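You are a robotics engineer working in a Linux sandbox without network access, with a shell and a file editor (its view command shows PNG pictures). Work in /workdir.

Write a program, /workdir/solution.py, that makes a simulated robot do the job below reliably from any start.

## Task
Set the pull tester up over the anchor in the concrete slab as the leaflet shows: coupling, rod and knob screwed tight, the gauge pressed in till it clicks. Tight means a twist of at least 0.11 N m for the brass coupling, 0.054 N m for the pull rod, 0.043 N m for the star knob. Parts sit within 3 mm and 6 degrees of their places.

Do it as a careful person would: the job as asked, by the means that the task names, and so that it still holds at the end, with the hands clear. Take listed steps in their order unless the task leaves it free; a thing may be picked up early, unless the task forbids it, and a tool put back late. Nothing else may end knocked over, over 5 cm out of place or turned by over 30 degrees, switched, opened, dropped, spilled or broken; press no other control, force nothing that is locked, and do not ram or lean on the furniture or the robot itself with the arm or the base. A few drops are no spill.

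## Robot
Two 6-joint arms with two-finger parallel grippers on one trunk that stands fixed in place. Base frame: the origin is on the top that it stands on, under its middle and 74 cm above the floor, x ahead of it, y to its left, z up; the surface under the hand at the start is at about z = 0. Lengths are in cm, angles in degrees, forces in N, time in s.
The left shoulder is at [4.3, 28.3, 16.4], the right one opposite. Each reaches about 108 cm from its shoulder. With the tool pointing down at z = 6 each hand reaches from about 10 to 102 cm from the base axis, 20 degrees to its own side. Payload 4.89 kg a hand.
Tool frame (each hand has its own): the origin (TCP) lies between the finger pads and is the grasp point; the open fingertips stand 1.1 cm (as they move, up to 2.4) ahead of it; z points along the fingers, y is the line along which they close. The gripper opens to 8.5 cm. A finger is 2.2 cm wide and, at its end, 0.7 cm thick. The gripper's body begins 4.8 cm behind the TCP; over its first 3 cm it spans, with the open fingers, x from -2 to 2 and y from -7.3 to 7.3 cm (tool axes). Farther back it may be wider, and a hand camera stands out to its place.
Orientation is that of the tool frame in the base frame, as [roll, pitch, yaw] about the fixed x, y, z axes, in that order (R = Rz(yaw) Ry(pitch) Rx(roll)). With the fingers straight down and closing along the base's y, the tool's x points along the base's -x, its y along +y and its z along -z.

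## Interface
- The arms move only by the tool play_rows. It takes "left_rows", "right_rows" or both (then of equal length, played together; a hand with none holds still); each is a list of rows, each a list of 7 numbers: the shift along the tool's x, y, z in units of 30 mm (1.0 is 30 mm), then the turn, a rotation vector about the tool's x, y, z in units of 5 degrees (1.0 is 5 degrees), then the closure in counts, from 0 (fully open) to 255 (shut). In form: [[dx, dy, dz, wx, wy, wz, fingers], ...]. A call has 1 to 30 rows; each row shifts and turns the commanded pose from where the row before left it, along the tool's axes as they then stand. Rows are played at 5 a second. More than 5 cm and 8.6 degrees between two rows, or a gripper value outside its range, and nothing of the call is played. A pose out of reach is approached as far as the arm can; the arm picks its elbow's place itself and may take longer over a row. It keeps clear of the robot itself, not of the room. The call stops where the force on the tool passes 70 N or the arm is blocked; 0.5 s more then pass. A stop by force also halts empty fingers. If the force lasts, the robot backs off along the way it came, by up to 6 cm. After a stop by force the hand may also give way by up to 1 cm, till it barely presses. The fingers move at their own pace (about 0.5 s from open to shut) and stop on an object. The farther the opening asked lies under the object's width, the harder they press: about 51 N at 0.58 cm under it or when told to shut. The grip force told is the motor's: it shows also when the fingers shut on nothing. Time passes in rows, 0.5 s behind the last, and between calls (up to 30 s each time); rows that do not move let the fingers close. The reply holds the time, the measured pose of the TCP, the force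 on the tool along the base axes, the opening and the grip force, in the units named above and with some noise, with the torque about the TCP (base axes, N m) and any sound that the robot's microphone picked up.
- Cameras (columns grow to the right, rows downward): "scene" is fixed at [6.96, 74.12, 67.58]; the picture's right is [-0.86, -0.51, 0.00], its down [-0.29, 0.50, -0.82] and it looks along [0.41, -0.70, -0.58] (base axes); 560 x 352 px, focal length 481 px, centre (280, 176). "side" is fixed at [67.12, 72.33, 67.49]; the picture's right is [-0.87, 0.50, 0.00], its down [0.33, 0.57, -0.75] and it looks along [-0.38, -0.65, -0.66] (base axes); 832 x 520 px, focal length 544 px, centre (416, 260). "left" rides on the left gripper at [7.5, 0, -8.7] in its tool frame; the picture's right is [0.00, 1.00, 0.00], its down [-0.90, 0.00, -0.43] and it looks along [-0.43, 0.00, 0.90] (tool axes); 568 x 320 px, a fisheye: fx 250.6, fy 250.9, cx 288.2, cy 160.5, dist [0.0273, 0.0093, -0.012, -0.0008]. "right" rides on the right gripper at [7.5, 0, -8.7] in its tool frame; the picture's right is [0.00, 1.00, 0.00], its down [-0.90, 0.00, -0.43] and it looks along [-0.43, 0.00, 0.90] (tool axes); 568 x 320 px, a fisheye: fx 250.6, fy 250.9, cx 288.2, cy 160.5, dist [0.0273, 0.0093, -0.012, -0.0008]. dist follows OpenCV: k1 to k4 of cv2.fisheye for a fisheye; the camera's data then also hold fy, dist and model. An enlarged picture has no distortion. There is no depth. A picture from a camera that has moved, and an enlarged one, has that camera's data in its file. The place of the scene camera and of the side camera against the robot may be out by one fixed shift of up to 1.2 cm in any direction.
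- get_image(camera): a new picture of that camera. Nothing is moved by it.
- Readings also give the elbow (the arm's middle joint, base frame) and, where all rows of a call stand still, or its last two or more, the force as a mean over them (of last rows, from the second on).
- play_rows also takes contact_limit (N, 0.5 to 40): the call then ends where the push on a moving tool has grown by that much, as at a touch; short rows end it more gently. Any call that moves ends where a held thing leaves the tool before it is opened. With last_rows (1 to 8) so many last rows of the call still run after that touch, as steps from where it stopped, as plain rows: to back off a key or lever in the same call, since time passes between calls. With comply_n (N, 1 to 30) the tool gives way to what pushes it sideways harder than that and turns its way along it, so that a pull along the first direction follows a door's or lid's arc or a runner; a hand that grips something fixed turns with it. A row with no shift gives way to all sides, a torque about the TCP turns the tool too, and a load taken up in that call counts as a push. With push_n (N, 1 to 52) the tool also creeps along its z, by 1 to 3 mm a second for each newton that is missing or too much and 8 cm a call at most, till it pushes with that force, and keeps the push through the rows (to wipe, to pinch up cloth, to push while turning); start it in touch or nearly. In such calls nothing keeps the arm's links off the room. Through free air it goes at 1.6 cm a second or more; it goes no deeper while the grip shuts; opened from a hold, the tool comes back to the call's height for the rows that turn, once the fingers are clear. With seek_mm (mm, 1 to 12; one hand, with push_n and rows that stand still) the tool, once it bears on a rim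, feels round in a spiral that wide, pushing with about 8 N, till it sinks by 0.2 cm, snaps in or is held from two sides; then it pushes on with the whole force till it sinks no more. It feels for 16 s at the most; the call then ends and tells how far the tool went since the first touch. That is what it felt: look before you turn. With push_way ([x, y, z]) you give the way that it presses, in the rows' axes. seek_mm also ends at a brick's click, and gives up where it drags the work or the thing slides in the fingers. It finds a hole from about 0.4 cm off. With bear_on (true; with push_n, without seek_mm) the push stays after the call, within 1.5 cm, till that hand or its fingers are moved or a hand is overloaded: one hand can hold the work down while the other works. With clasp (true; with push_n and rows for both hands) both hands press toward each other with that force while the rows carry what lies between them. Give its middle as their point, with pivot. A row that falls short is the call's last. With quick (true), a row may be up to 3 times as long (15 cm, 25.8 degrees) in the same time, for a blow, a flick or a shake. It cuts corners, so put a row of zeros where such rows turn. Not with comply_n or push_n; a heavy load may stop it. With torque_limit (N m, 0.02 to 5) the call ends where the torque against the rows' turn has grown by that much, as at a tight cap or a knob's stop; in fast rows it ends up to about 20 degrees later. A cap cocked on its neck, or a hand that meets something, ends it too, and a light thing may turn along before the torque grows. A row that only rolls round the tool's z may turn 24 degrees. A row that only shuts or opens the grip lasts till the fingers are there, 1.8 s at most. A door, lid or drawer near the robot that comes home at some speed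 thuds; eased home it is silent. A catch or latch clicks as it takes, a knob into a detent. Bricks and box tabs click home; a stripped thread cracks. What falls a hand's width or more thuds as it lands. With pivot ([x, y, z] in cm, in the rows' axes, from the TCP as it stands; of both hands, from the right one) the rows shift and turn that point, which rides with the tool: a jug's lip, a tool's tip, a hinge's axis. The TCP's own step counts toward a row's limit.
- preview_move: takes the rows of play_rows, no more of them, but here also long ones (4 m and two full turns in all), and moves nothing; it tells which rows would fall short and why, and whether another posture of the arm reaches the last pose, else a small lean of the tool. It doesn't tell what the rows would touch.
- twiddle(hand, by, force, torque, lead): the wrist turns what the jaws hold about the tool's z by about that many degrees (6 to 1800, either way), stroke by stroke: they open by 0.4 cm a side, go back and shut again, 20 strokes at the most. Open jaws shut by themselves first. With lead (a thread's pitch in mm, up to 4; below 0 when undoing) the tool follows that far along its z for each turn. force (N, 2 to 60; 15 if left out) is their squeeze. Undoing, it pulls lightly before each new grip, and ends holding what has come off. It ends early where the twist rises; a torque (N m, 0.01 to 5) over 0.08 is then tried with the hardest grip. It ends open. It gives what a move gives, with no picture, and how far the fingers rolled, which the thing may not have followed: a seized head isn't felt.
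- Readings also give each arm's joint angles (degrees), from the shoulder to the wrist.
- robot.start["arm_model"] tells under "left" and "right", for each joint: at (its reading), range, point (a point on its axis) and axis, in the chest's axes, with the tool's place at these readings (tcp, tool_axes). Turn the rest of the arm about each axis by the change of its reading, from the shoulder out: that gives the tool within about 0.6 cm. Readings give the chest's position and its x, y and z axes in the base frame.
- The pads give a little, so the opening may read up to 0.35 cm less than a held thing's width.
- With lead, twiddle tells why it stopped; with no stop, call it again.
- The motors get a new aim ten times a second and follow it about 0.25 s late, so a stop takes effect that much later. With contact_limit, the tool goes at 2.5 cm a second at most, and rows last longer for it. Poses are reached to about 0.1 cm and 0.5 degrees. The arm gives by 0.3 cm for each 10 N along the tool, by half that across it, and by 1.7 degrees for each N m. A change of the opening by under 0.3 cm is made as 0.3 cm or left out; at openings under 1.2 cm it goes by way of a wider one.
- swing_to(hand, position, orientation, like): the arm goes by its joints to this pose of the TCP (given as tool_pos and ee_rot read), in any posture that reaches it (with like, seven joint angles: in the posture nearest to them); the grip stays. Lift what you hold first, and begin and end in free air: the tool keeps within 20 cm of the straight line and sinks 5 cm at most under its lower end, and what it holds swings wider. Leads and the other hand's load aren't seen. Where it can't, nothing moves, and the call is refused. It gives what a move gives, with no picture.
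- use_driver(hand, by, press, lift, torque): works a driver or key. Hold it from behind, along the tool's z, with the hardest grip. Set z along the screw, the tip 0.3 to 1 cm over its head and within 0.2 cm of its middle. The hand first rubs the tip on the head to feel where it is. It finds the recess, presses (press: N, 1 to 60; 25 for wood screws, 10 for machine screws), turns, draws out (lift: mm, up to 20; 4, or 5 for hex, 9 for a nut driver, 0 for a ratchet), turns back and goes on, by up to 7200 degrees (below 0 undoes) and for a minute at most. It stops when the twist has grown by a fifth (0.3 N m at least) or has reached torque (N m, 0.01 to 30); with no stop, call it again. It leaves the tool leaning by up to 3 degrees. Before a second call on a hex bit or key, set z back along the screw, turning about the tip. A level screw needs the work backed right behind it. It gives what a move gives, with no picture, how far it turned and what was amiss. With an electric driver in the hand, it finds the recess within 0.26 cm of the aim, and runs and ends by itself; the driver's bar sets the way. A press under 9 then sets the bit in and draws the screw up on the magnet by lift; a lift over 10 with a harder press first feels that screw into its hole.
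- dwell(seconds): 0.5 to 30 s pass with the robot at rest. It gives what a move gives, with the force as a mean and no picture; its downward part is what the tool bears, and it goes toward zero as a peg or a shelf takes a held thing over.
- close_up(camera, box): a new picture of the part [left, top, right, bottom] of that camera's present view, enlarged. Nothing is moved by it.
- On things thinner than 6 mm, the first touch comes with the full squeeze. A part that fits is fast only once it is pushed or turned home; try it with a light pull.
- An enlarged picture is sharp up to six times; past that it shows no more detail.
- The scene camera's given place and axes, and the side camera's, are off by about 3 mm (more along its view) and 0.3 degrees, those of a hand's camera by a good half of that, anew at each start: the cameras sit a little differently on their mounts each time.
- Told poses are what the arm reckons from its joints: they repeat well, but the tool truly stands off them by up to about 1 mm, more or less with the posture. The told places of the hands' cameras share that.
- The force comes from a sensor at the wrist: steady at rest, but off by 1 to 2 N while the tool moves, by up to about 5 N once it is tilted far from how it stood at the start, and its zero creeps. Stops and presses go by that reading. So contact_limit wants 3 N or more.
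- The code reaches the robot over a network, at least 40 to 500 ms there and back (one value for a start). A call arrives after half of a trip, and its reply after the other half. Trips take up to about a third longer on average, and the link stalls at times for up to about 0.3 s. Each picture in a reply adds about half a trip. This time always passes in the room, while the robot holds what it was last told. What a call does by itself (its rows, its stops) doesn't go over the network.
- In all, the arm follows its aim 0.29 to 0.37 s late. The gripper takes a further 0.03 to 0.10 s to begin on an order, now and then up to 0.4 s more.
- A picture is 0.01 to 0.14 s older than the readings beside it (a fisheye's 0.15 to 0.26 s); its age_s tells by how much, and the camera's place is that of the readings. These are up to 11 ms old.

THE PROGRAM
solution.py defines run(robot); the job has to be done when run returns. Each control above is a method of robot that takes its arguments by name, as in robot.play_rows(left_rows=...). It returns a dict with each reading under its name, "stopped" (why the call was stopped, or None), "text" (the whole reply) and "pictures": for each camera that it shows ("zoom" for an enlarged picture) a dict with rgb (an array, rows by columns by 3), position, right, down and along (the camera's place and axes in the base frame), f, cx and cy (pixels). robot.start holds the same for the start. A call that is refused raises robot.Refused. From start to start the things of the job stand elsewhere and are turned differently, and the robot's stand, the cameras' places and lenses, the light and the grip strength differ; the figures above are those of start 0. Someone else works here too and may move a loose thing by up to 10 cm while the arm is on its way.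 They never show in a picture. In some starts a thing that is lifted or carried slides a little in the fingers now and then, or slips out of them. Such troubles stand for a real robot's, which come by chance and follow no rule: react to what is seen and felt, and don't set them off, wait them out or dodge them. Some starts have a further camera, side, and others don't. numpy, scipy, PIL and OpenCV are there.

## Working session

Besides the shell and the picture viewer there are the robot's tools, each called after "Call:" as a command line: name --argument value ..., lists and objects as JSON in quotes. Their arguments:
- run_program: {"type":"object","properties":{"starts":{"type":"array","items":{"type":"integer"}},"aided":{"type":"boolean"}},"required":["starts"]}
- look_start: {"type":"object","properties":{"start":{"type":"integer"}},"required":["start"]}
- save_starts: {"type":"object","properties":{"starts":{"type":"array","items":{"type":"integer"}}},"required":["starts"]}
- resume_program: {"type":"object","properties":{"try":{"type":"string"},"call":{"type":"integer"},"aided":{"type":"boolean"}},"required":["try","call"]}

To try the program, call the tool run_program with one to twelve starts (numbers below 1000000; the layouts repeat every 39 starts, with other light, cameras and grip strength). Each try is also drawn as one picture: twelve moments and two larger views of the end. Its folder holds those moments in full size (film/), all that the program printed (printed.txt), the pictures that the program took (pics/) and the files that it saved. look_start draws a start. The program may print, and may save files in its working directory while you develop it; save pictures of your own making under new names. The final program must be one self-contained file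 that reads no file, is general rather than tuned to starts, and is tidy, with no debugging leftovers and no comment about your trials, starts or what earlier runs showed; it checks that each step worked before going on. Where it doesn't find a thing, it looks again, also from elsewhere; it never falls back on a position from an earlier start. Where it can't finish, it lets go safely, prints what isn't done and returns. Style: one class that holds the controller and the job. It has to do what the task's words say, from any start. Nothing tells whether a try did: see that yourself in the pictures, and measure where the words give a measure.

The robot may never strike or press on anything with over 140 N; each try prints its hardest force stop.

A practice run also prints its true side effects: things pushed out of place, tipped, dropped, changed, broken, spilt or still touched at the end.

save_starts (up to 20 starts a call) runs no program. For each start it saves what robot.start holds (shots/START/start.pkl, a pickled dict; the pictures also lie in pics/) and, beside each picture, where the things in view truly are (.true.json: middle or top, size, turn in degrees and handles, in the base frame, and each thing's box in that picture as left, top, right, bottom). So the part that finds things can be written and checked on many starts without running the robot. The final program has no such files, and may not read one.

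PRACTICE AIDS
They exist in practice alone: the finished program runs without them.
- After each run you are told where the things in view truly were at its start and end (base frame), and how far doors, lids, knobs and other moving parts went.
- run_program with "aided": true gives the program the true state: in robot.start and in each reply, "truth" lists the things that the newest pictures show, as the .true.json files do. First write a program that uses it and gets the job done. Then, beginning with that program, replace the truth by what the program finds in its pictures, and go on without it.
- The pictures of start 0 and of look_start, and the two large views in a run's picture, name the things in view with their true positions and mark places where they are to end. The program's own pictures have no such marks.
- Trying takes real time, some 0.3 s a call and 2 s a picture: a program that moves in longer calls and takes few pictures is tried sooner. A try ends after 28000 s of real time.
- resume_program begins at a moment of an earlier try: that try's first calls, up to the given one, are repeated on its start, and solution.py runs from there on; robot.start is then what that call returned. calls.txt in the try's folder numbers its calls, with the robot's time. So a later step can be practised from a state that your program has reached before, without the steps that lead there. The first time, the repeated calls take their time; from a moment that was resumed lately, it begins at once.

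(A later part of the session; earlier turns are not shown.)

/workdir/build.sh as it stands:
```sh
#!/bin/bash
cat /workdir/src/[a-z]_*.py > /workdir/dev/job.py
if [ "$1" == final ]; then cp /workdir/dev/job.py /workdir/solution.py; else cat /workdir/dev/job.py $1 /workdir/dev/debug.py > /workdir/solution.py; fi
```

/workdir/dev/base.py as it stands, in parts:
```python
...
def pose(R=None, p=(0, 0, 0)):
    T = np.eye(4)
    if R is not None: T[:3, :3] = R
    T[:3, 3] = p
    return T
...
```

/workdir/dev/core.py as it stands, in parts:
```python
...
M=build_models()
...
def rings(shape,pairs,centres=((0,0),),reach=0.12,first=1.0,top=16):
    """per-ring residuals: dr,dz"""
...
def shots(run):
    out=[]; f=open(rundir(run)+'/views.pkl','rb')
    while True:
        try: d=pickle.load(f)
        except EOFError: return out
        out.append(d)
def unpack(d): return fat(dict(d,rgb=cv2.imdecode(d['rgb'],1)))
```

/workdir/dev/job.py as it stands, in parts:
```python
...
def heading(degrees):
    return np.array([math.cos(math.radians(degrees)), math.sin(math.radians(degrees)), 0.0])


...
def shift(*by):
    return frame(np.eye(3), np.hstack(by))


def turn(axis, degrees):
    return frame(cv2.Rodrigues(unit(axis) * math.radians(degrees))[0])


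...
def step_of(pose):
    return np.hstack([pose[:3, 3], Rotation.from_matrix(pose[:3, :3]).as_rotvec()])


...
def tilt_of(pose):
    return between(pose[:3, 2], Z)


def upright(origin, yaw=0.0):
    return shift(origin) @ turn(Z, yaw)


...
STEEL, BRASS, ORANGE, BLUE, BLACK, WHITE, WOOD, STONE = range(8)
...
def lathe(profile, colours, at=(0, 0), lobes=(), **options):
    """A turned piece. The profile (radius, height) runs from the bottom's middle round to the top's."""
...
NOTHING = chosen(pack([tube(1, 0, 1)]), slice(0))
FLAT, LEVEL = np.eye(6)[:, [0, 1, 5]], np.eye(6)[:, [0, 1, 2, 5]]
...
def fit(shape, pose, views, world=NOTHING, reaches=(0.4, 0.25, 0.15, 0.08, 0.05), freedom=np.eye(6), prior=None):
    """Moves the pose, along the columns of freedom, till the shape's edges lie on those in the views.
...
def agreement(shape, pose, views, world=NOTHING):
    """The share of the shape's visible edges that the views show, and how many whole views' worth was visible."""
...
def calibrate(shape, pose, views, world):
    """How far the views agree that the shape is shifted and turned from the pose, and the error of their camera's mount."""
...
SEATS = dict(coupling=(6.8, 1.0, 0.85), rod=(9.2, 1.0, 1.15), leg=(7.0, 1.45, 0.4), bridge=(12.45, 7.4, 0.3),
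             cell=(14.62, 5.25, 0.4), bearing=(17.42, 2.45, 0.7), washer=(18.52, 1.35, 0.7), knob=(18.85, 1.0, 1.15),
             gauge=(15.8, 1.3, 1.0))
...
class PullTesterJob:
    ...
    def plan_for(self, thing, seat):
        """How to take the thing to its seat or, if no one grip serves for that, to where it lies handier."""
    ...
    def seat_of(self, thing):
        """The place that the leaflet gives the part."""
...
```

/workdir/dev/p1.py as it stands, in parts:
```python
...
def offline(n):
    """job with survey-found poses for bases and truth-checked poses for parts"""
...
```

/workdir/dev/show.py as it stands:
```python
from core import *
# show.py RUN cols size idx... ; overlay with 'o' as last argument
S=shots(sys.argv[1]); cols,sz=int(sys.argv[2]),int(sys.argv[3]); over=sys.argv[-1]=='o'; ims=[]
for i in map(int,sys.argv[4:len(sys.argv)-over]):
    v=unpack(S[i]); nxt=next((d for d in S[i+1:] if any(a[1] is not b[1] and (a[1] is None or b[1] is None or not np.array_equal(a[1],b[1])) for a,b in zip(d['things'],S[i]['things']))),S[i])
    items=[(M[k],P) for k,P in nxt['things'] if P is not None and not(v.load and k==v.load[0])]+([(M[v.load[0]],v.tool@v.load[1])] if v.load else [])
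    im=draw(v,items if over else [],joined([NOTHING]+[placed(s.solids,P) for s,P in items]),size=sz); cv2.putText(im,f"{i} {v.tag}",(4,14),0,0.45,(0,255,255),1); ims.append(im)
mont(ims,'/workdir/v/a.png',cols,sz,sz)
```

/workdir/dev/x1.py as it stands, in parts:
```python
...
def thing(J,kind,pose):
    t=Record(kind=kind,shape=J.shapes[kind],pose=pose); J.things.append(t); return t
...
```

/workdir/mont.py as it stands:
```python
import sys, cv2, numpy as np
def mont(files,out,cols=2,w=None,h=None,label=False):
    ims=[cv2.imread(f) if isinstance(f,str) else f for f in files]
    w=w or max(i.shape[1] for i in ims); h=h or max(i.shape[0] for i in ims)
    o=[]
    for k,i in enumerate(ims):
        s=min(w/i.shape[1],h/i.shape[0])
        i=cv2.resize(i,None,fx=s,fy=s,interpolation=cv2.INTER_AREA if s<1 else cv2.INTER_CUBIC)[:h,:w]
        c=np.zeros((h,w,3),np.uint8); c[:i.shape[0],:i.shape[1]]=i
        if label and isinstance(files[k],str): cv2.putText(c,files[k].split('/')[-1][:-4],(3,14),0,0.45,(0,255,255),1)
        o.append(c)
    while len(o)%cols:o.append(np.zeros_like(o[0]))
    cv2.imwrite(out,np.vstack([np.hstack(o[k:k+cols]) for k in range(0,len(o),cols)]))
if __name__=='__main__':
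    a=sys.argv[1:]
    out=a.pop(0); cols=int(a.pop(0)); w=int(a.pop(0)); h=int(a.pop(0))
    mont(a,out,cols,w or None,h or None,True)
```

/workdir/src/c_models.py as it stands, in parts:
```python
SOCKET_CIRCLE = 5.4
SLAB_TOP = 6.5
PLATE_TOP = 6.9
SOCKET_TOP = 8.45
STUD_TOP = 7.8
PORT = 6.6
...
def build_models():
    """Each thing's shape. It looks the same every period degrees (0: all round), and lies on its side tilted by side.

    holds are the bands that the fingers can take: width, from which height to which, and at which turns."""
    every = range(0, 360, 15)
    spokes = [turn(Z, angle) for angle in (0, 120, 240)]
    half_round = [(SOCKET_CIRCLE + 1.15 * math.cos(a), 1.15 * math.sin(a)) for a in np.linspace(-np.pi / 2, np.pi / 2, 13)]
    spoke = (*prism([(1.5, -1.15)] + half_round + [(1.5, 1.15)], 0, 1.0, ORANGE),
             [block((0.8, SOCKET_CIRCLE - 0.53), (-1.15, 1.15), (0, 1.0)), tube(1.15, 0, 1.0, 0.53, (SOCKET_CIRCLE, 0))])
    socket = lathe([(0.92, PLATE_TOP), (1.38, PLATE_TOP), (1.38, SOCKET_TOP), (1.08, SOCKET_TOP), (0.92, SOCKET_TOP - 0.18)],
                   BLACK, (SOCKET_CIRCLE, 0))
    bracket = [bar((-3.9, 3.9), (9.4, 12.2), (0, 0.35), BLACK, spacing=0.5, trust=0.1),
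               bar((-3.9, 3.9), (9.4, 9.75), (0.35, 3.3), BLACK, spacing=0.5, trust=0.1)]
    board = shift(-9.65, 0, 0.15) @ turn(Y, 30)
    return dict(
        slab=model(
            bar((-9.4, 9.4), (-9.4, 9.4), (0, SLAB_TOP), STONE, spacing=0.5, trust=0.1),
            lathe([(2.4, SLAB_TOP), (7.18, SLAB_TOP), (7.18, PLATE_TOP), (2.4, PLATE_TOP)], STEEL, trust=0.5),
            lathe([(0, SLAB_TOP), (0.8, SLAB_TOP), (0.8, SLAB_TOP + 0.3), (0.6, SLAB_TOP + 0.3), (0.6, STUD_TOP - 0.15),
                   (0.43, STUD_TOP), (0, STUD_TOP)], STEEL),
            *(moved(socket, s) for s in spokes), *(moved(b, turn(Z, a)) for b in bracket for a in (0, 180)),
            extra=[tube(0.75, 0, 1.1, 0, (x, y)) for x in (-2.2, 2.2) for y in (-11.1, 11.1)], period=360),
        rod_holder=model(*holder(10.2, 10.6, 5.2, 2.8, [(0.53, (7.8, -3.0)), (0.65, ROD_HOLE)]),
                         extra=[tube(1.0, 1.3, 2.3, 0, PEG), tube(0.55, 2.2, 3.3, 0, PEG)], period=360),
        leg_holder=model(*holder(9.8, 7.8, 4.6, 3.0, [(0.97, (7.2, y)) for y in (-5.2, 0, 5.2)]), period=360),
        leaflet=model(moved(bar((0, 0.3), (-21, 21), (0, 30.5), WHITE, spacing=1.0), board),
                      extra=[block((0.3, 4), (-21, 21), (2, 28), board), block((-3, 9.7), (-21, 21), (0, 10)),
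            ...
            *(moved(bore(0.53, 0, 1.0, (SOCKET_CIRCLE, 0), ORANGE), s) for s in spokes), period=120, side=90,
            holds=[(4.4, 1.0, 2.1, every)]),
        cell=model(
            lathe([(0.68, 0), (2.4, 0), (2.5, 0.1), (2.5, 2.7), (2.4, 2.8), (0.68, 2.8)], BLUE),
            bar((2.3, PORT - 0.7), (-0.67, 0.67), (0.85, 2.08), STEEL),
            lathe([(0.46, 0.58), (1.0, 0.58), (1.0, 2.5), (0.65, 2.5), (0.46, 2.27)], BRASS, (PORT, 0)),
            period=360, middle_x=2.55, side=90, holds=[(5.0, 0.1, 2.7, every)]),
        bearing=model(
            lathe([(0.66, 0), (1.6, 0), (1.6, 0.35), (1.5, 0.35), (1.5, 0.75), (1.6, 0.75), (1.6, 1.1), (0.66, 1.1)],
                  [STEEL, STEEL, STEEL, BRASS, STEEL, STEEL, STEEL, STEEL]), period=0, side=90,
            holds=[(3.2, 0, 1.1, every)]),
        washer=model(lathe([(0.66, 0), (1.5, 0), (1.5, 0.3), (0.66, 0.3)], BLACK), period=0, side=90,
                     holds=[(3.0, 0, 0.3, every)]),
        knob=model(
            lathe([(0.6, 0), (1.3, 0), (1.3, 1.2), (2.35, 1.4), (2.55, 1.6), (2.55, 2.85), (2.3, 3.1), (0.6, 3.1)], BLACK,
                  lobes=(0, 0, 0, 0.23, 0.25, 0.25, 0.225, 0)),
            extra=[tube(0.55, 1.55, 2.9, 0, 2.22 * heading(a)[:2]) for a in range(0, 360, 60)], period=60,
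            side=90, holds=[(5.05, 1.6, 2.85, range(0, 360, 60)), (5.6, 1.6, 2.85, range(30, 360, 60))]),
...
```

View /workdir/runs/017_start3/film.png

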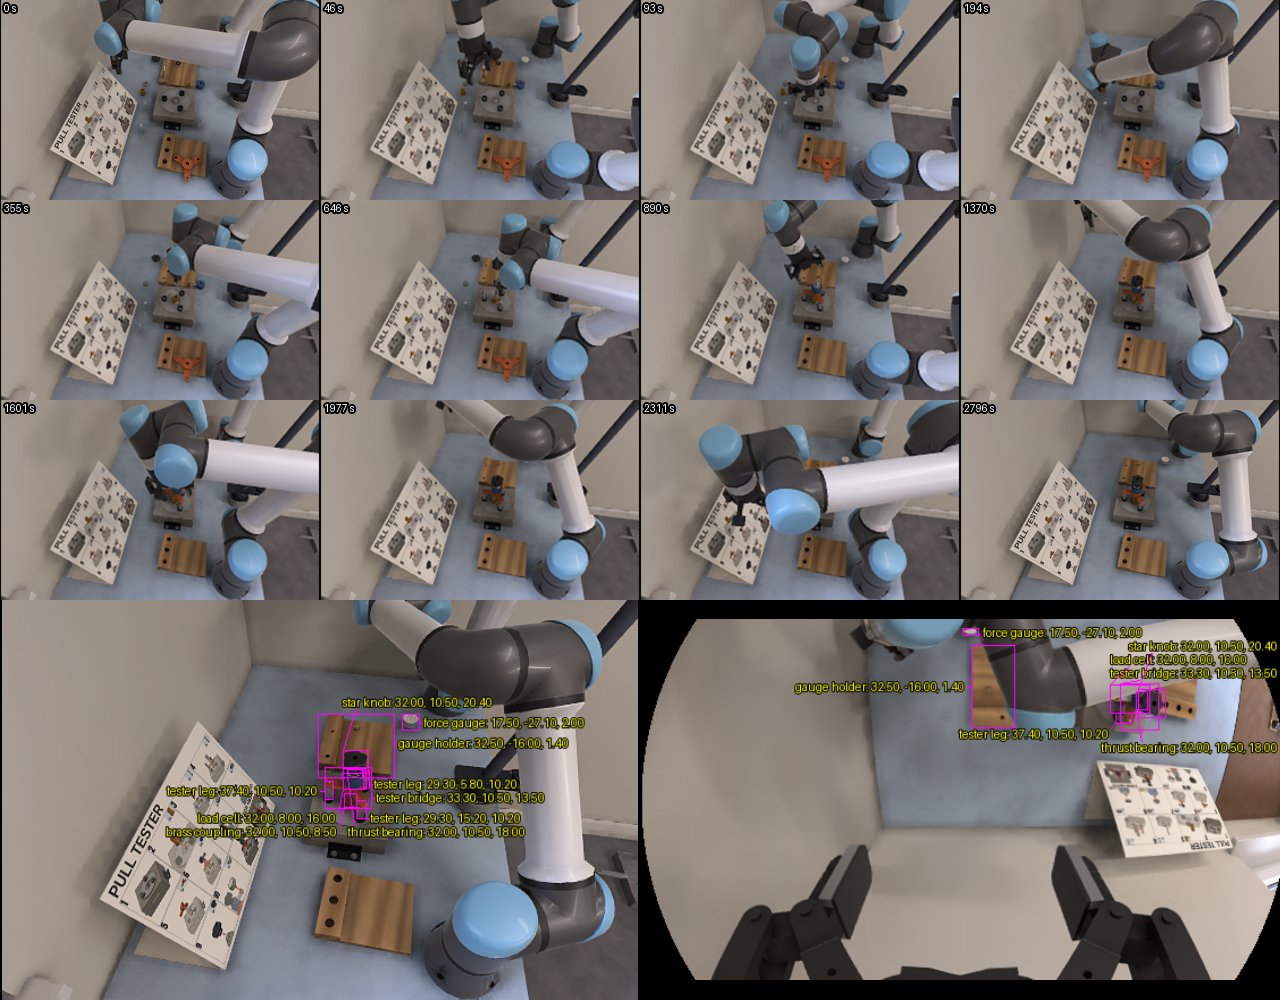

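```bash
cd /workdir; grep -n "install(bridge" runs/017_start3/log.txt; awk '/install\(bridge/{f=1} f' runs/017_start3/log.txt | grep -v "^ *\[\|examine(.*)$\| find(\| plan(\| deliver(\| pick(\| put(" | sed 's/stopped in row [0-9]* ([a-z]* hand): the force on the tool changed.*/TOUCH/; s/{.contact_limit.: \([0-9]*\)}/c\1/; s/^ *//; s/best_fit(\([a-z]*\), .*-> /fit \1 /' | head -95 | cut -c1-170
```

```text
219:708 install(bridge)
708 install(bridge)
715 fit bridge (<23.78 39.41 1.31 t0.1 y-145.8>, 0.69) 
708 examine(bridge) -> True <23.78 39.42 1.31 t0.0 y-145.8>
726 confirm(bridge, right) -> <23.85 39.42 1.31 t0.0 y-146.0> 
#229 play r c6 p[23.8  39.41  8.2 ] F[ 0.4 -0.7  0.1] w5.73 stop=None 
#230 play r c5 p[23.83 39.4   4.76] F[ 0.47 -0.34 -0.03] w5.73 stop=None 
#232 play r c15 p[23.89 39.46  7.24] F[ 1.2 -0.4 -2. ] w4.4 stop=None 
742 check_grip(right) -> (0.65, 0.67, [-0.01 -0.    3.4  -3.14 -0.    0.01], ..) 
#236 play r c6 p[31.96 10.47 24.33] F[ 1.19  0.08 -1.6 ] w4.4 stop=None 
744 check_grip(right) -> (0.65, 0.67, [-0.03 -0.02  3.39  3.14 -0.   -0.  ], ..) 
#238 play r c6 p[31.94 10.5  23.81] F[ 0.42 -0.43 -1.31] w4.4 stop=None 
#239 play r c6 p[32.   10.41 23.69] F[ 0.84 -0.08 -1.3 ] w4.4 stop=None 
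748 seat(right, 15.83)
#240 play r c5 p[31.98 10.42 16.2 ] F[ 0.5  0.  -1.2] w4.4 stop=None 
#241 play r c5 p[32.   10.4  15.77] F[ 0.7 -0.3 -1.3] w4.4 stop=TOUCH
#244 play r c15 p[31.94 10.42 25.76] F[ 0.46 -0.38 -0.26] w5.31 stop=None 
774 fit bridge (<32.00 10.48 12.32 t0.2 y-120.3>, 0.71) 
767 examine(bridge) -> True <32.01 10.47 12.32 t0.0 y-120.3>
774 install(cell)
782 fit cell (<19.87 -7.35 0.16 t6.4 y11.4>, 0.79) 
774 examine(cell) -> True <19.87 -7.35 0.16 t6.4 y11.4>
786 confirm(cell, right) -> <19.88 -7.34 0.16 t6.4 y11.4> 
#258 play r c6 p[19.21 -7.32  6.02] F[ 0.3 -0.5  0.4] w6.32 stop=None 
#259 play r c5 p[19.63 -7.34  2.54] F[1.21 0.17 0.95] w6.32 stop=None 
#261 play r c15 p[19.6  -7.38  5.05] F[ 0.1 -0.1 -2.1] w4.99 stop=None 
804 check_grip(right) -> (0.75, 0.76, [-0.01  0.    2.34 -3.04  0.81 -0.  ], ..) 
#265 play r c6 p[32.04 10.53 23.28] F[ 0.53 -0.56 -2.04] w4.99 stop=None 
807 check_grip(right) -> (0.75, 0.77, [ 0.01 -0.02  2.31 -3.04  0.81 -0.01], ..) 
#267 play r c6 p[31.98 10.52 22.76] F[ 0.48 -0.21 -2.21] w4.99 stop=None 
#268 play r c6 p[31.96 10.49 22.63] F[ 0.18 -0.08 -2.06] w4.99 stop=None 
811 seat(right, 16.93)
#269 play r c5 p[31.99 10.52 16.93] F[ 0.2 -0.4 -1.7] w4.99 stop=TOUCH
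#272 play r c15 p[31.96 10.52 24.93] F[ 0.3  -0.12  0.16] w5.84 stop=None 
835 fit cell (<32.01 10.47 14.51 t0.7 y-90.0>, 0.77) 
826 examine(cell) -> True <32.01 10.45 14.49 t0.0 y-90.0>
835 install(bearing)
842 fit bearing (<50.10 -4.62 0.09 t10.4 y-155.9>, 0.60) 
842 candidates(bearing, (view, view)) -> {pose=<49.90 -4.58 0.00 t0.0 y138.6>.. spot=[49.9  -4.58  0.55].. score=[0.57 0.57 0.57]..} 
842 fit bearing (<49.94 -4.56 -0.16 t0.7 y140.8>, 0.80) 
835 examine(bearing) -> True <49.94 -4.55 -0.16 t0.0 y141.7>
848 confirm(bearing, right) -> <49.95 -4.56 -0.16 t0.0 y141.7> 
#286 play r c6 p[49.97 -4.64  6.09] F[0.9 0.4 0.2] w4.4 stop=None 
#287 play r c5 p[49.93 -4.52  2.51] F[ 0.74 -0.22  0.07] w4.4 stop=None 
#289 play r c15 p[49.88 -4.54  5.04] F[ 0.8 -0.9  0. ] w3.12 stop=None 
865 check_grip(right) -> (0.77, 0.80, [-0.01  0.    2.59 -2.72 -1.56  0.  ], ..) 
#293 play r c6 p[32.05 10.45 23.49] F[ 0.19 -0.13 -0.01] w3.12 stop=None 
868 check_grip(right) -> (0.81, 0.83, [-0.01 -0.03  2.59 -2.72 -1.57  0.  ], ..) 
#295 play r c6 p[31.91 10.55 23.03] F[ 0.45 -0.3  -0.26] w3.12 stop=None 
#296 play r c6 p[32.05 10.46 22.93] F[ 0.73 -0.1  -0.57] w3.12 stop=None 
872 seat(right, 20.01)
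#297 play r c5 p[32.05 10.49 19.9 ] F[ 0.02 -0.64  3.66] w3.12 stop=TOUCH
#300 play r c15 p[32.02 10.46 24.92] F[ 0.58 -0.66  0.12] w4.0 stop=None 
890 fit bearing (<32.05 10.55 17.50 t6.8 y165.3>, 0.66) 
884 examine(bearing) -> True <32.05 10.55 17.50 t6.8 y165.3>
894 confirm(bearing, right) -> <32.06 10.54 17.50 t6.8 y165.3> 
#309 play r c6 p[32.14  9.93 23.48] F[ 0.8 -0.7  0.3] w4.48 stop=None 
#310 play r c5 p[32.21 10.17 20.1 ] F[ 0.82 -0.02 -0.14] w4.48 stop=None 
#312 play r c15 p[32.17 10.19 22.52] F[ 0.9 -0.2 -0.4] w3.2 stop=None 
910 check_grip(right) -> (0.49, 0.77, [-0.05 -0.    2.54  1.91  2.5   0.  ], ..) 
#316 play r c6 p[31.76 10.17 23.79] F[ 0.99 -0.1  -0.1 ] w3.2 stop=None 
913 check_grip(right) -> (0.78, 0.78, [-0.06 -0.02  2.89 -1.86 -2.44  0.09], ..) 
#318 play r c6 p[31.75 10.29 23.26] F[ 0.88 -0.4   0.  ] w3.2 stop=None 
#319 play r c6 p[31.77 10.3  23.25] F[ 0.58 -0.27  0.12] w3.2 stop=None 
917 seat(right, 20.29)
#320 play r c5 p[31.8  10.33 20.15] F[ 0.36 -0.68  2.64] w3.2 stop=None 
#323 play r c15 p[31.49  9.96 24.98] F[ 0.86 -0.01 -0.07] w4.08 stop=None 
935 fit bearing (<32.00 10.56 17.36 t5.0 y131.9>, 0.69) 
929 examine(bearing) -> True <32.00 10.56 17.36 t5.0 y131.9>
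935 install(washer)
942 fit washer (<33.31 -22.63 2.19 t1.4 y2.5>, 0.92) 
935 examine(washer) -> True <33.31 -22.64 2.19 t0.0 y2.5>
945 confirm(washer, right) -> <33.30 -22.65 2.19 t0.0 y2.5> 
#336 play r c6 p[ 33.25 -22.68   7.91] F[0.5 0.3 0. ] w4.29 stop=None 
#337 play r c5 p[ 33.35 -22.64   4.37] F[ 0.66 -0.51  0.19] w4.29 stop=None 
#339 play r c15 p[ 33.33 -22.65   6.9 ] F[ 0.4  0.2 -0.1] w2.8 stop=None 
963 check_grip(right) -> (0.88, 0.90, [ 0.06  0.    2.11  0.41 -3.11 -0.  ], ..) 
#343 play r c6 p[31.94 10.47 23.04] F[ 0.33 -0.11 -0.24] w2.8 stop=None 
966 check_grip(right) -> (0.89, 0.89, [-0.01 -0.03  2.11  0.41 -3.1  -0.  ], ..) 
#345 play r c6 p[31.95 10.47 22.59] F[ 0.44  0.08 -0.01] w2.8 stop=None 
#346 play r c6 p[31.94 10.46 22.38] F[0.73 0.07 0.16] w2.8 stop=None 
970 seat(right, 20.63)
#347 play r c5 p[31.97 10.43 20.86] F[0.6 0.1 0.7] w2.8 stop=TOUCH
#350 play r c15 p[31.92 10.37 25.86] F[ 0.52 -0.04 -0.46] w3.68 stop=None 
986 fit washer (<31.99 10.49 18.45 t2.4 y42.8>, 0.80) 
981 examine(washer) -> True <31.98 10.49 18.42 t0.0 y43.1>
986 install(knob)
993 fit knob (<47.52 -25.62 -0.12 t1.9 y2.8>, 0.62) 
993 candidates(knob, (view, view)) -> {pose=<47.50 -25.57 0.00 t0.0 y4.9>.. spot=[ 47.5  -25.57   1.55].. score=[0.48 0.48 0.48]..} 
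993 fit knob (<47.50 -25.58 -0.13 t1.0 y63.1>, 0.63) 
986 examine(knob) -> True <47.53 -25.55 -0.14 t0.0 y63.2>
998 confirm(knob, right) -> <47.51 -25.55 -0.14 t0.0 y63.3> 
#363 play r c6 p[ 47.51 -25.52   6.83] F[0.6 0.1 0.3] w6.32 stop=None 
#364 play r c5 p[ 47.57 -25.52   3.48] F[ 0.07 -0.18 -0.07] w6.32 stop=None 
#366 play r c15 p[ 47.54 -25.52   5.87] F[ 0.3 -0.4 -0.9] w5.04 stop=None 
1015 check_grip(right) -> (0.79, 0.78, [ 0.07 -0.    3.55 -1.57 -2.72 -0.  ], ..) 
```

```bash
cd /workdir; sed -n '76,92p' runs/017_start3/calls.txt | cut -c1-200; ls runs/017_start3 | head; awk '/install\(knob/{f=1} f' runs/017_start3/log.txt | grep -v "examine(.*)$\| find(\| plan(\| deliver(\| pick(\| put(" | sed 's/stopped in row [0-9]* ([a-z]* hand): the force on the tool changed.*/TOUCH/; s/{.contact_limit.: \([0-9]*\)}/c\1/; s/^ *//; s/best_fit(\([a-z]*\), .*-> /fit \1 /' | sed -n '15,40p' | cut -c1-170; grep -n "\[7[0-9]\]\|\[8[0-9]\]\|fit(bearing" runs/017_start3/log.txt | cut -c1-60 | tr -s ' ' | tr '\n' ';'
```

```text
76 183.2 s close_up
77 185.2 s play_rows
78 186.8 s play_rows
79 190.1 s play_rows
80 191.6 s play_rows
81 193.8 s play_rows
82 195.6 s play_rows
83 198.1 s play_rows
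84 198.4 s close_up
85 201.2 s play_rows
86 201.5 s close_up
87 203.5 s play_rows
88 205.3 s play_rows
89 207.4 s play_rows
90 213.0 s play_rows
91 215.2 s play_rows
92 217.2 s play_rows
calls.txt
film
film.png
log.txt
pics
printed.txt
solution.py
views.pkl
#370 play r c6 p[32.08 10.54 24.46] F[ 0.3   0.34 -0.64] w5.04 stop=None 
[103] r 13cm 35deg
1018 check_grip(right) -> (0.78, 0.78, [ 0.08 -0.03  3.55  1.57  2.72  0.  ], ..) 
#372 play r c6 p[32.07 10.55 24.  ] F[ 0.41 -0.15 -0.51] w5.04 stop=None 
#373 play r c6 p[32.07 10.56 23.86] F[ 0.67 -0.27 -0.37] w5.04 stop=None 
1022 seat(right, 22.39)
#374 play r c5 p[32.07 10.59 23.3 ] F[ 0.8 -0.6  0.4] w5.04 stop=TOUCH
1024 start_thread(right)
1024 start_thread(right) -> (-4.35, 8.39) 
1036 tighten(right, knob)
#380 twid r {'by': 1800, 'force': 20, 'torque': 0.1, 'lead': 1.75} p[32.   10.47 23.07] F[ 0.66  0.07 -0.18] w7.39 stop=None 
#381 twid r {'by': 1800, 'force': 20, 'torque': 0.1, 'lead': 1.75} p[31.97 10.44 22.81] F[0.27 0.25 0.31] w7.39 stop=None 
#382 twid r {'by': 1800, 'force': 20, 'torque': 0.1, 'lead': 1.75} p[32.01 10.43 22.86] F[0.04 0.07 0.2 ] w7.44 stop=the twist at the wrist rose to the torque asked for 
#384 play r c15 p[32.01 10.43 26.6 ] F[ 0.8  -0.01 -0.44] w7.44 stop=None 
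[104] r 23cm 28deg
[105] r 23cm 27deg
1205 fit knob (<32.47 10.92 18.85 t11.4 y3.7>, 0.18) 
1205 candidates(knob, (view, view)) -> {pose=<36.04 9.46 10.16 t105.5 y-35.9>.. spot=[35.13  8.28  9.72].. score=[0.17 0.16 0.16]..} 
1205 fit knob (<32.50 11.06 18.88 t13.7 y7.7>, 0.20) 
1200 examine(knob) -> False <32.01 10.47 18.85 t0.0 y-0.2>
1215 candidates(knob, (view, view, view)) -> {pose=<33.06 -2.60 2.46 t87.5 y-2.2>.. spot=[33.12 -1.05  2.56].. score=[0.22 0.19 0.19]..} 
1264 candidates(knob, (view, view, view, ..)) -> {pose=<31.27 22.78 2.73 t89.5 y-179.9>.. spot=[31.28 21.23  2.56].. score=[0.24 0.23 0.23]..} 
1319 candidates(knob, (view, view, view, ..)) -> {pose=<31.17 19.69 2.84 t91.4 y0.3>.. spot=[31.14 21.24  2.84].. score=[0.22 0.21 0.21]..} 
1319 recover()
1336 candidates(knob, (view, view, view)) -> {pose=<31.91 22.71 2.78 t90.0 y-179.8>.. spot=[31.92 21.16  2.77].. score=[0.22 0.2  0.2 ]..} 
1395 candidates(knob, (view, view, view, ..)) -> {pose=<32.33 -2.12 2.74 t90.2 y1.6>.. spot=[32.29 -0.57  2.74].. score=[0.23 0.22 0.22]..} 
238: [70] r 14cm 35deg;249: [71] r 25cm 28deg;250: [72] r 25cm 27deg;256: [73] r 24cm 27deg;257: [74] r 24cm 27deg;262: [75] r 16cm 16deg;269: [76] r 11cm 31deg;272: [77] r 11cm 31deg;282: [78] r 24cm 28deg;283: [79] r 24cm 27deg;289: [80] r 22cm 27deg;290: [81] r 22cm 27deg;291: 842 best_fit(bearing, (<50.12 -4.64 0.29 t10.3 y-1;293: 842 best_fit(bearing, (<50.10 -4.62 0.09 t10.4 y-1;297: [82] r 18cm 26deg;304: [83] r 14cm 36deg;307: [84] r 14cm 36deg;317: [85] r 22cm 28deg;318: [86] r 22cm 27deg;319: 890 best_fit(bearing, (<32.01 10.47 17.42 t0.0 y16;323: [87] r 18cm 33deg;330: [88] r 14cm 36deg;333: [89] r 14cm 41deg;345: 935 best_fit(bearing, (<32.01 10.47 17.42 t0.0 y11;
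```

```bash
cd /workdir/dev; python3 show.py 017 4 380 85 86 88 104 && cp ../v/a.png ../v/b.png; python3 show.py 017 4 380 85 86 88 104 o; python3 -c "
import cv2,numpy as np
cv2.imwrite('/workdir/v/a.png',np.vstack([cv2.imread('/workdir/v/b.png'),cv2.imread('/workdir/v/a.png')]))"
```

```text
(no output)
```

View /workdir/v/a.png

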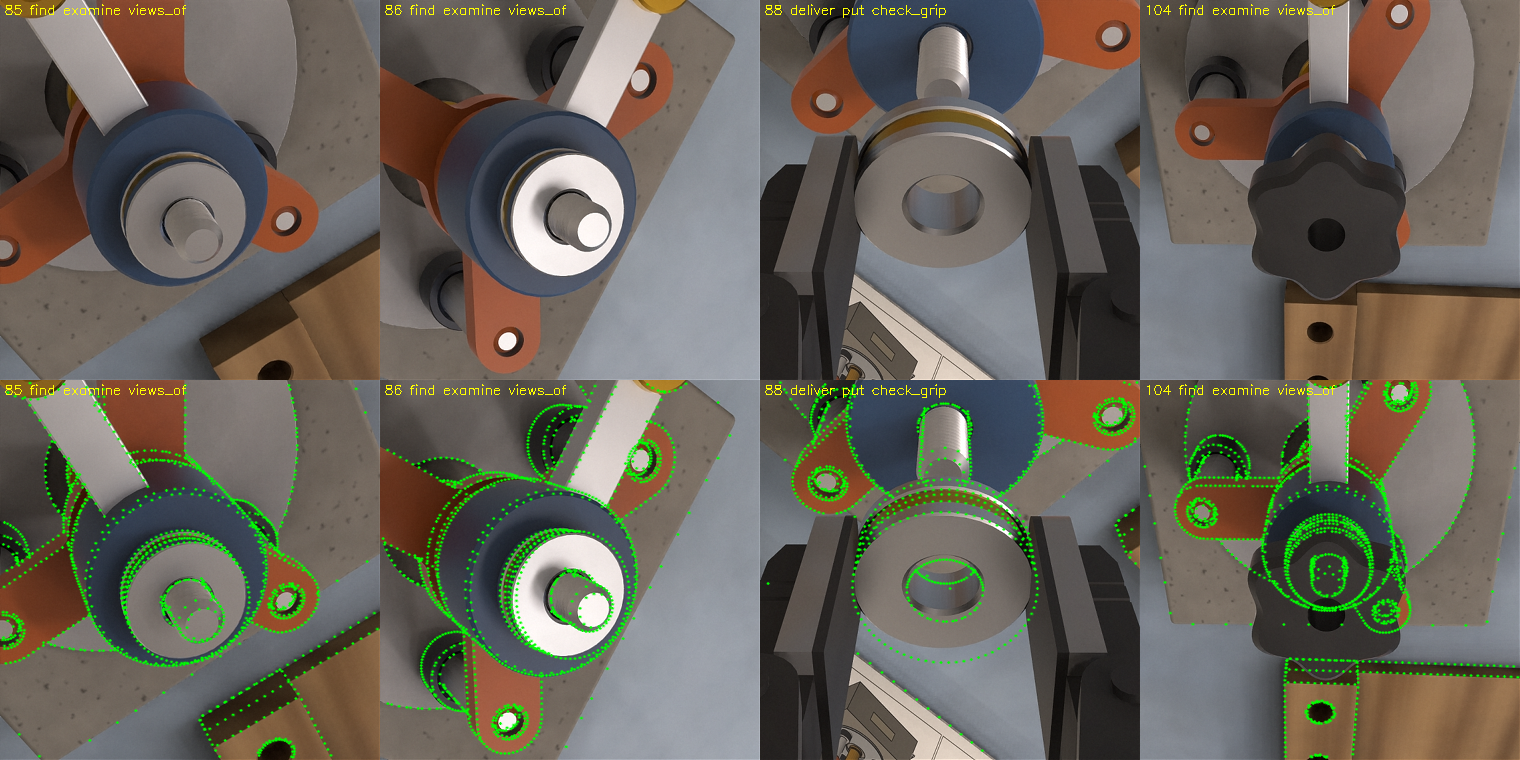

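```bash
cd /workdir/dev; cat > t6.py <<'E'
from core import *
S=shots('017')
for idx,h in ((range(15,21),'right'),(range(21,27),'left')):
    V_=[unpack(S[i]) for i in idx]
    P=S[idx[0]]['things'][0][1]
    mv,tb,mt=calibrate(M['slab'],P,V_,NOTHING); print(h,mv,tb,step_of(mt))
    pairs=[]
    for v in V_:
        v.pose=v.pose@mt; pairs.append((shift(mv)@P@turn(Z,tb),v))
    rings(M['slab'],pairs,[(0,0)]+[5.4*heading(a)[:2] for a in (0,120,240)],first=0)
print('bearing')
pairs=[]
for i,j in ((80,81),(85,86)):
    vs=[unpack(S[i]),unpack(S[j])]
    P=upright((49.94,-4.56,-0.14)) if i==80 else upright((32.01,10.47,17.3))
    W=NOTHING
    P=fit(M['bearing'],P,vs,W,(0.2,0.1,0.05),LEVEL); print(P[:3,3],agreement(M['bearing'],P,vs))
    pairs+=[(P,v) for v in vs]
rings(M['bearing'],pairs,reach=0.15)
E
python3 t6.py
```

```text
right [-0.319  0.193  0.072] -0.3607745436219218 [ 0.111 -0.27  -0.378 -0.    -0.001  0.   ]
(0, 0.43, 7.8) 80 -> r 0.440 z 7.779 strength 0.72 inl 0.78
(0, 0.6, 6.8) 105 -> r 0.593 z 6.698 strength 0.81 inl 0.84
(0, 0.6, 7.65) 182 -> r 0.597 z 7.594 strength 0.61 inl 0.59
(0, 0.8, 6.5) 102 -> r 0.799 z 6.533 strength 0.73 inl 0.86
(0, 0.8, 6.8) 170 -> r 0.807 z 6.605 strength 0.66 inl 0.71
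(0, 2.4, 6.5) 486 -> r 2.420 z 6.470 strength 0.72 inl 0.54
(0, 2.4, 6.9) 635 -> r 2.392 z 6.926 strength 0.90 inl 0.93
(1, 0.92, 6.9) 266 -> r 0.914 z 6.947 strength 0.60 inl 0.71
(1, 0.92, 8.27) 386 -> r 0.924 z 8.258 strength 0.71 inl 0.82
(1, 1.08, 8.45) 646 -> r 1.078 z 8.431 strength 0.75 inl 0.83
(1, 1.38, 6.9) 594 -> r 1.388 z 6.930 strength 0.83 inl 0.84
(1, 1.38, 8.45) 1296 -> r 1.390 z 8.418 strength 0.85 inl 0.70
(1, 2.65, 6.9) 36 -> r 2.665 z 6.891 strength 0.80 inl 0.83
(1, 2.75, 6.9) 36 -> r 2.759 z 6.894 strength 0.84 inl 0.86
(1, 2.85, 6.9) 36 -> r 2.853 z 6.903 strength 0.82 inl 0.89
(1, 2.96, 6.9) 36 -> r 2.971 z 6.899 strength 0.85 inl 0.78
left [-0.008  0.083  0.124] 0.2961688228060153 [ 0.127  0.077 -0.367  0.    -0.002 -0.001]
(0, 0.43, 7.8) 82 -> r 0.441 z 7.783 strength 0.76 inl 0.85
(0, 0.6, 6.8) 108 -> r 0.597 z 6.707 strength 0.76 inl 0.66
(0, 0.6, 7.65) 180 -> r 0.593 z 7.562 strength 0.60 inl 0.54
(0, 0.8, 6.5) 106 -> r 0.796 z 6.531 strength 0.75 inl 0.85
(0, 0.8, 6.8) 157 -> r 0.805 z 6.621 strength 0.65 inl 0.71
(0, 2.4, 6.5) 454 -> r 2.408 z 6.486 strength 0.72 inl 0.58
(0, 2.4, 6.9) 644 -> r 2.388 z 6.922 strength 0.91 inl 0.98
(1, 0.92, 6.9) 252 -> r 0.911 z 6.941 strength 0.62 inl 0.73
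(1, 0.92, 8.27) 372 -> r 0.927 z 8.247 strength 0.74 inl 0.86
(1, 1.08, 8.45) 644 -> r 1.076 z 8.428 strength 0.77 inl 0.88
(1, 1.38, 6.9) 598 -> r 1.391 z 6.950 strength 0.85 inl 0.88
(1, 1.38, 8.45) 1296 -> r 1.392 z 8.399 strength 0.85 inl 0.71
(1, 2.46, 6.9) 36 -> r 2.473 z 6.881 strength 0.73 inl 0.75
(1, 2.55, 6.9) 36 -> r 2.566 z 6.891 strength 0.83 inl 0.86
(1, 2.65, 6.9) 36 -> r 2.660 z 6.894 strength 0.84 inl 0.86
(1, 2.85, 6.9) 36 -> r 2.859 z 6.885 strength 0.85 inl 0.92
bearing
[49.943 -4.551 -0.158] (np.float64(0.8036907045017373), np.float64(2.0))
[32.054 10.474 17.283] (np.float64(0.6747238857672592), np.float64(1.9999999999999998))
(0, 0.66, 0.0) 116 -> r 0.666 z 0.066 strength 0.51 inl 0.51
(0, 0.66, 1.1) 288 -> r 0.657 z 1.051 strength 0.73 inl 0.57
(0, 1.5, 0.35) 104 -> r 1.496 z 0.275 strength 0.83 inl 0.62
(0, 1.6, 0.0) 132 -> r 1.583 z 0.005 strength 0.76 inl 0.86
(0, 1.6, 0.35) 148 -> r 1.601 z 0.346 strength 0.86 inl 0.82
(0, 1.6, 0.75) 132 -> r 1.603 z 0.778 strength 0.82 inl 0.81
(0, 1.6, 1.1) 288 -> r 1.589 z 1.078 strength 0.89 inl 0.77
```

```bash
cd /workdir; python3 - <<'E'
import re
p='src/c_models.py'; s=open(p).read()
s=s.replace("SLAB_TOP = 6.5\nPLATE_TOP = 6.9\nSOCKET_TOP = 8.45\nSTUD_TOP = 7.8","SLAB_TOP = 6.6\nPLATE_TOP = 7.0\nSOCKET_TOP = 8.5\nSTUD_TOP = 7.87")
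s=s.replace("(0.92, SOCKET_TOP - 0.18)","(0.92, SOCKET_TOP - 0.16)").replace("(0.8, SLAB_TOP + 0.3), (0.6, SLAB_TOP + 0.3), (0.6, STUD_TOP - 0.15)","(0.8, SLAB_TOP + 0.2), (0.6, SLAB_TOP + 0.2), (0.6, STUD_TOP - 0.19)")
s=s.replace("""            lathe([(0.66, 0), (1.6, 0), (1.6, 0.35), (1.5, 0.35), (1.5, 0.75), (1.6, 0.75), (1.6, 1.1), (0.66, 1.1)],
                  [STEEL, STEEL, STEEL, BRASS, STEEL, STEEL, STEEL, STEEL]), period=0, side=90,""","""            lathe([(0.66, 0.09), (0.75, 0), (1.6, 0), (1.6, 0.35), (1.5, 0.35), (1.5, 0.75), (1.6, 0.75), (1.6, 1.1),
                   (0.75, 1.1), (0.66, 1.01)], [STEEL] * 4 + [BRASS] + [STEEL] * 5), period=0, side=90,""")
open(p,'w').write(s)
E
./build.sh; cd dev; cat > t7.py <<'E'
from p1 import *
import signal, traceback
n=int(sys.argv[1]); J=offline(n)
for t in J.things: print(t.kind, t.pose[:3,3], round(tilt_of(t.pose)), t.pose[:3,2])
def h(*a): traceback.print_stack(limit=8); os._exit(0)
signal.signal(signal.SIGALRM,h); signal.alarm(60)
P=PullTesterJob.plan
def pl(self,thing,place,lean):
    t0=time.process_time(); r=P(self,thing,place,lean); print(' plan',thing.kind,lean,r and (r.hand,round(r.cost,1),r.lean),round(time.process_time()-t0,1),flush=True); return r
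PullTesterJob.plan=pl
for t in [t for k in SEATS for t in J.things if t.kind==k]:
    seat=J.seat_of(t); J.plan_for(t,seat); t.pose=seat.poses[0]
E
python3 t7.py 1
```

```text
slab [32.064  5.497  0.   ] 0 [0. 0. 1.]
rod_holder [ 32.57  -20.956   0.   ] 0 [0. 0. 1.]
leg_holder [26.5  33.21  0.  ] 0 [0. 0. 1.]
leaflet [60.719 31.093 -0.   ] 0 [0. 0. 1.]
bridge [26.574 45.141  0.736] 10 [-0.06   0.169  0.984]
cell [23.153 -6.804  0.   ] 0 [0. 0. 1.]
knob [ 22.9 -25.7   1.4] 0 [0. 0. 1.]
gauge [48.9 -6.2  0. ] 0 [0. 0. 1.]
coupling [45.1  2.7  0. ] 0 [0. 0. 1.]
rod [ 40.359 -13.345   1.8  ] 0 [0. 0. 1.]
washer [ 33.379 -27.555   2.3  ] 0 [0. 0. 1.]
bearing [ 20.1 -34.8   0. ] 0 [0. 0. 1.]
leg [43.7   41.1    0.025] 0 [0. 0. 1.]
leg [43.631 41.067  0.   ] 0 [0. 0. 1.]
leg [13.     7.     0.025] 0 [0. 0. 1.]
 plan coupling 50 ('right', np.float64(0.1), np.int64(0)) 0.3
 plan rod 50 ('right', np.float64(0.0), np.int64(0)) 0.2  File "/workdir/dev/t7.py", line 9, in pl
    t0=time.process_time(); r=P(self,thing,place,lean); print(' plan',thing.kind,lean,r and (r.hand,round(r.cost,1),r.lean),round(time.process_time()-t0,1),flush=True); return r
  File "/workdir/dev/job.py", line 1439, in plan
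    lifts = [(*self.way_out(hand, tool, way, width, [thing], carry(grip, thing.shape.hull)), way)
  File "/workdir/dev/job.py", line 1378, in way_out
    free = self.hand_gaps(tools, hand_skin(round(10 * OPEN)) if carried is None else carried, without)
  File "/workdir/dev/job.py", line 1058, in hand_gaps
    return np.min([gaps(self.bodies(without) + FIXTURES, points, 0.0, horizon), self.room_gaps(points),
  File "/workdir/dev/job.py", line 676, in gaps
    least[near] = np.minimum(least[near], distance(solids, flat[near]) - radii[near])
  File "/workdir/dev/job.py", line 152, in distance
    return distances(solids, points).min(0, initial=99.0)
  File "/workdir/dev/job.py", line 144, in distances
    radius = np.hypot(local[ring, :, 0], local[ring, :, 1])
  File "/workdir/dev/t7.py", line 5, in h
    def h(*a): traceback.print_stack(limit=8); os._exit(0)
```

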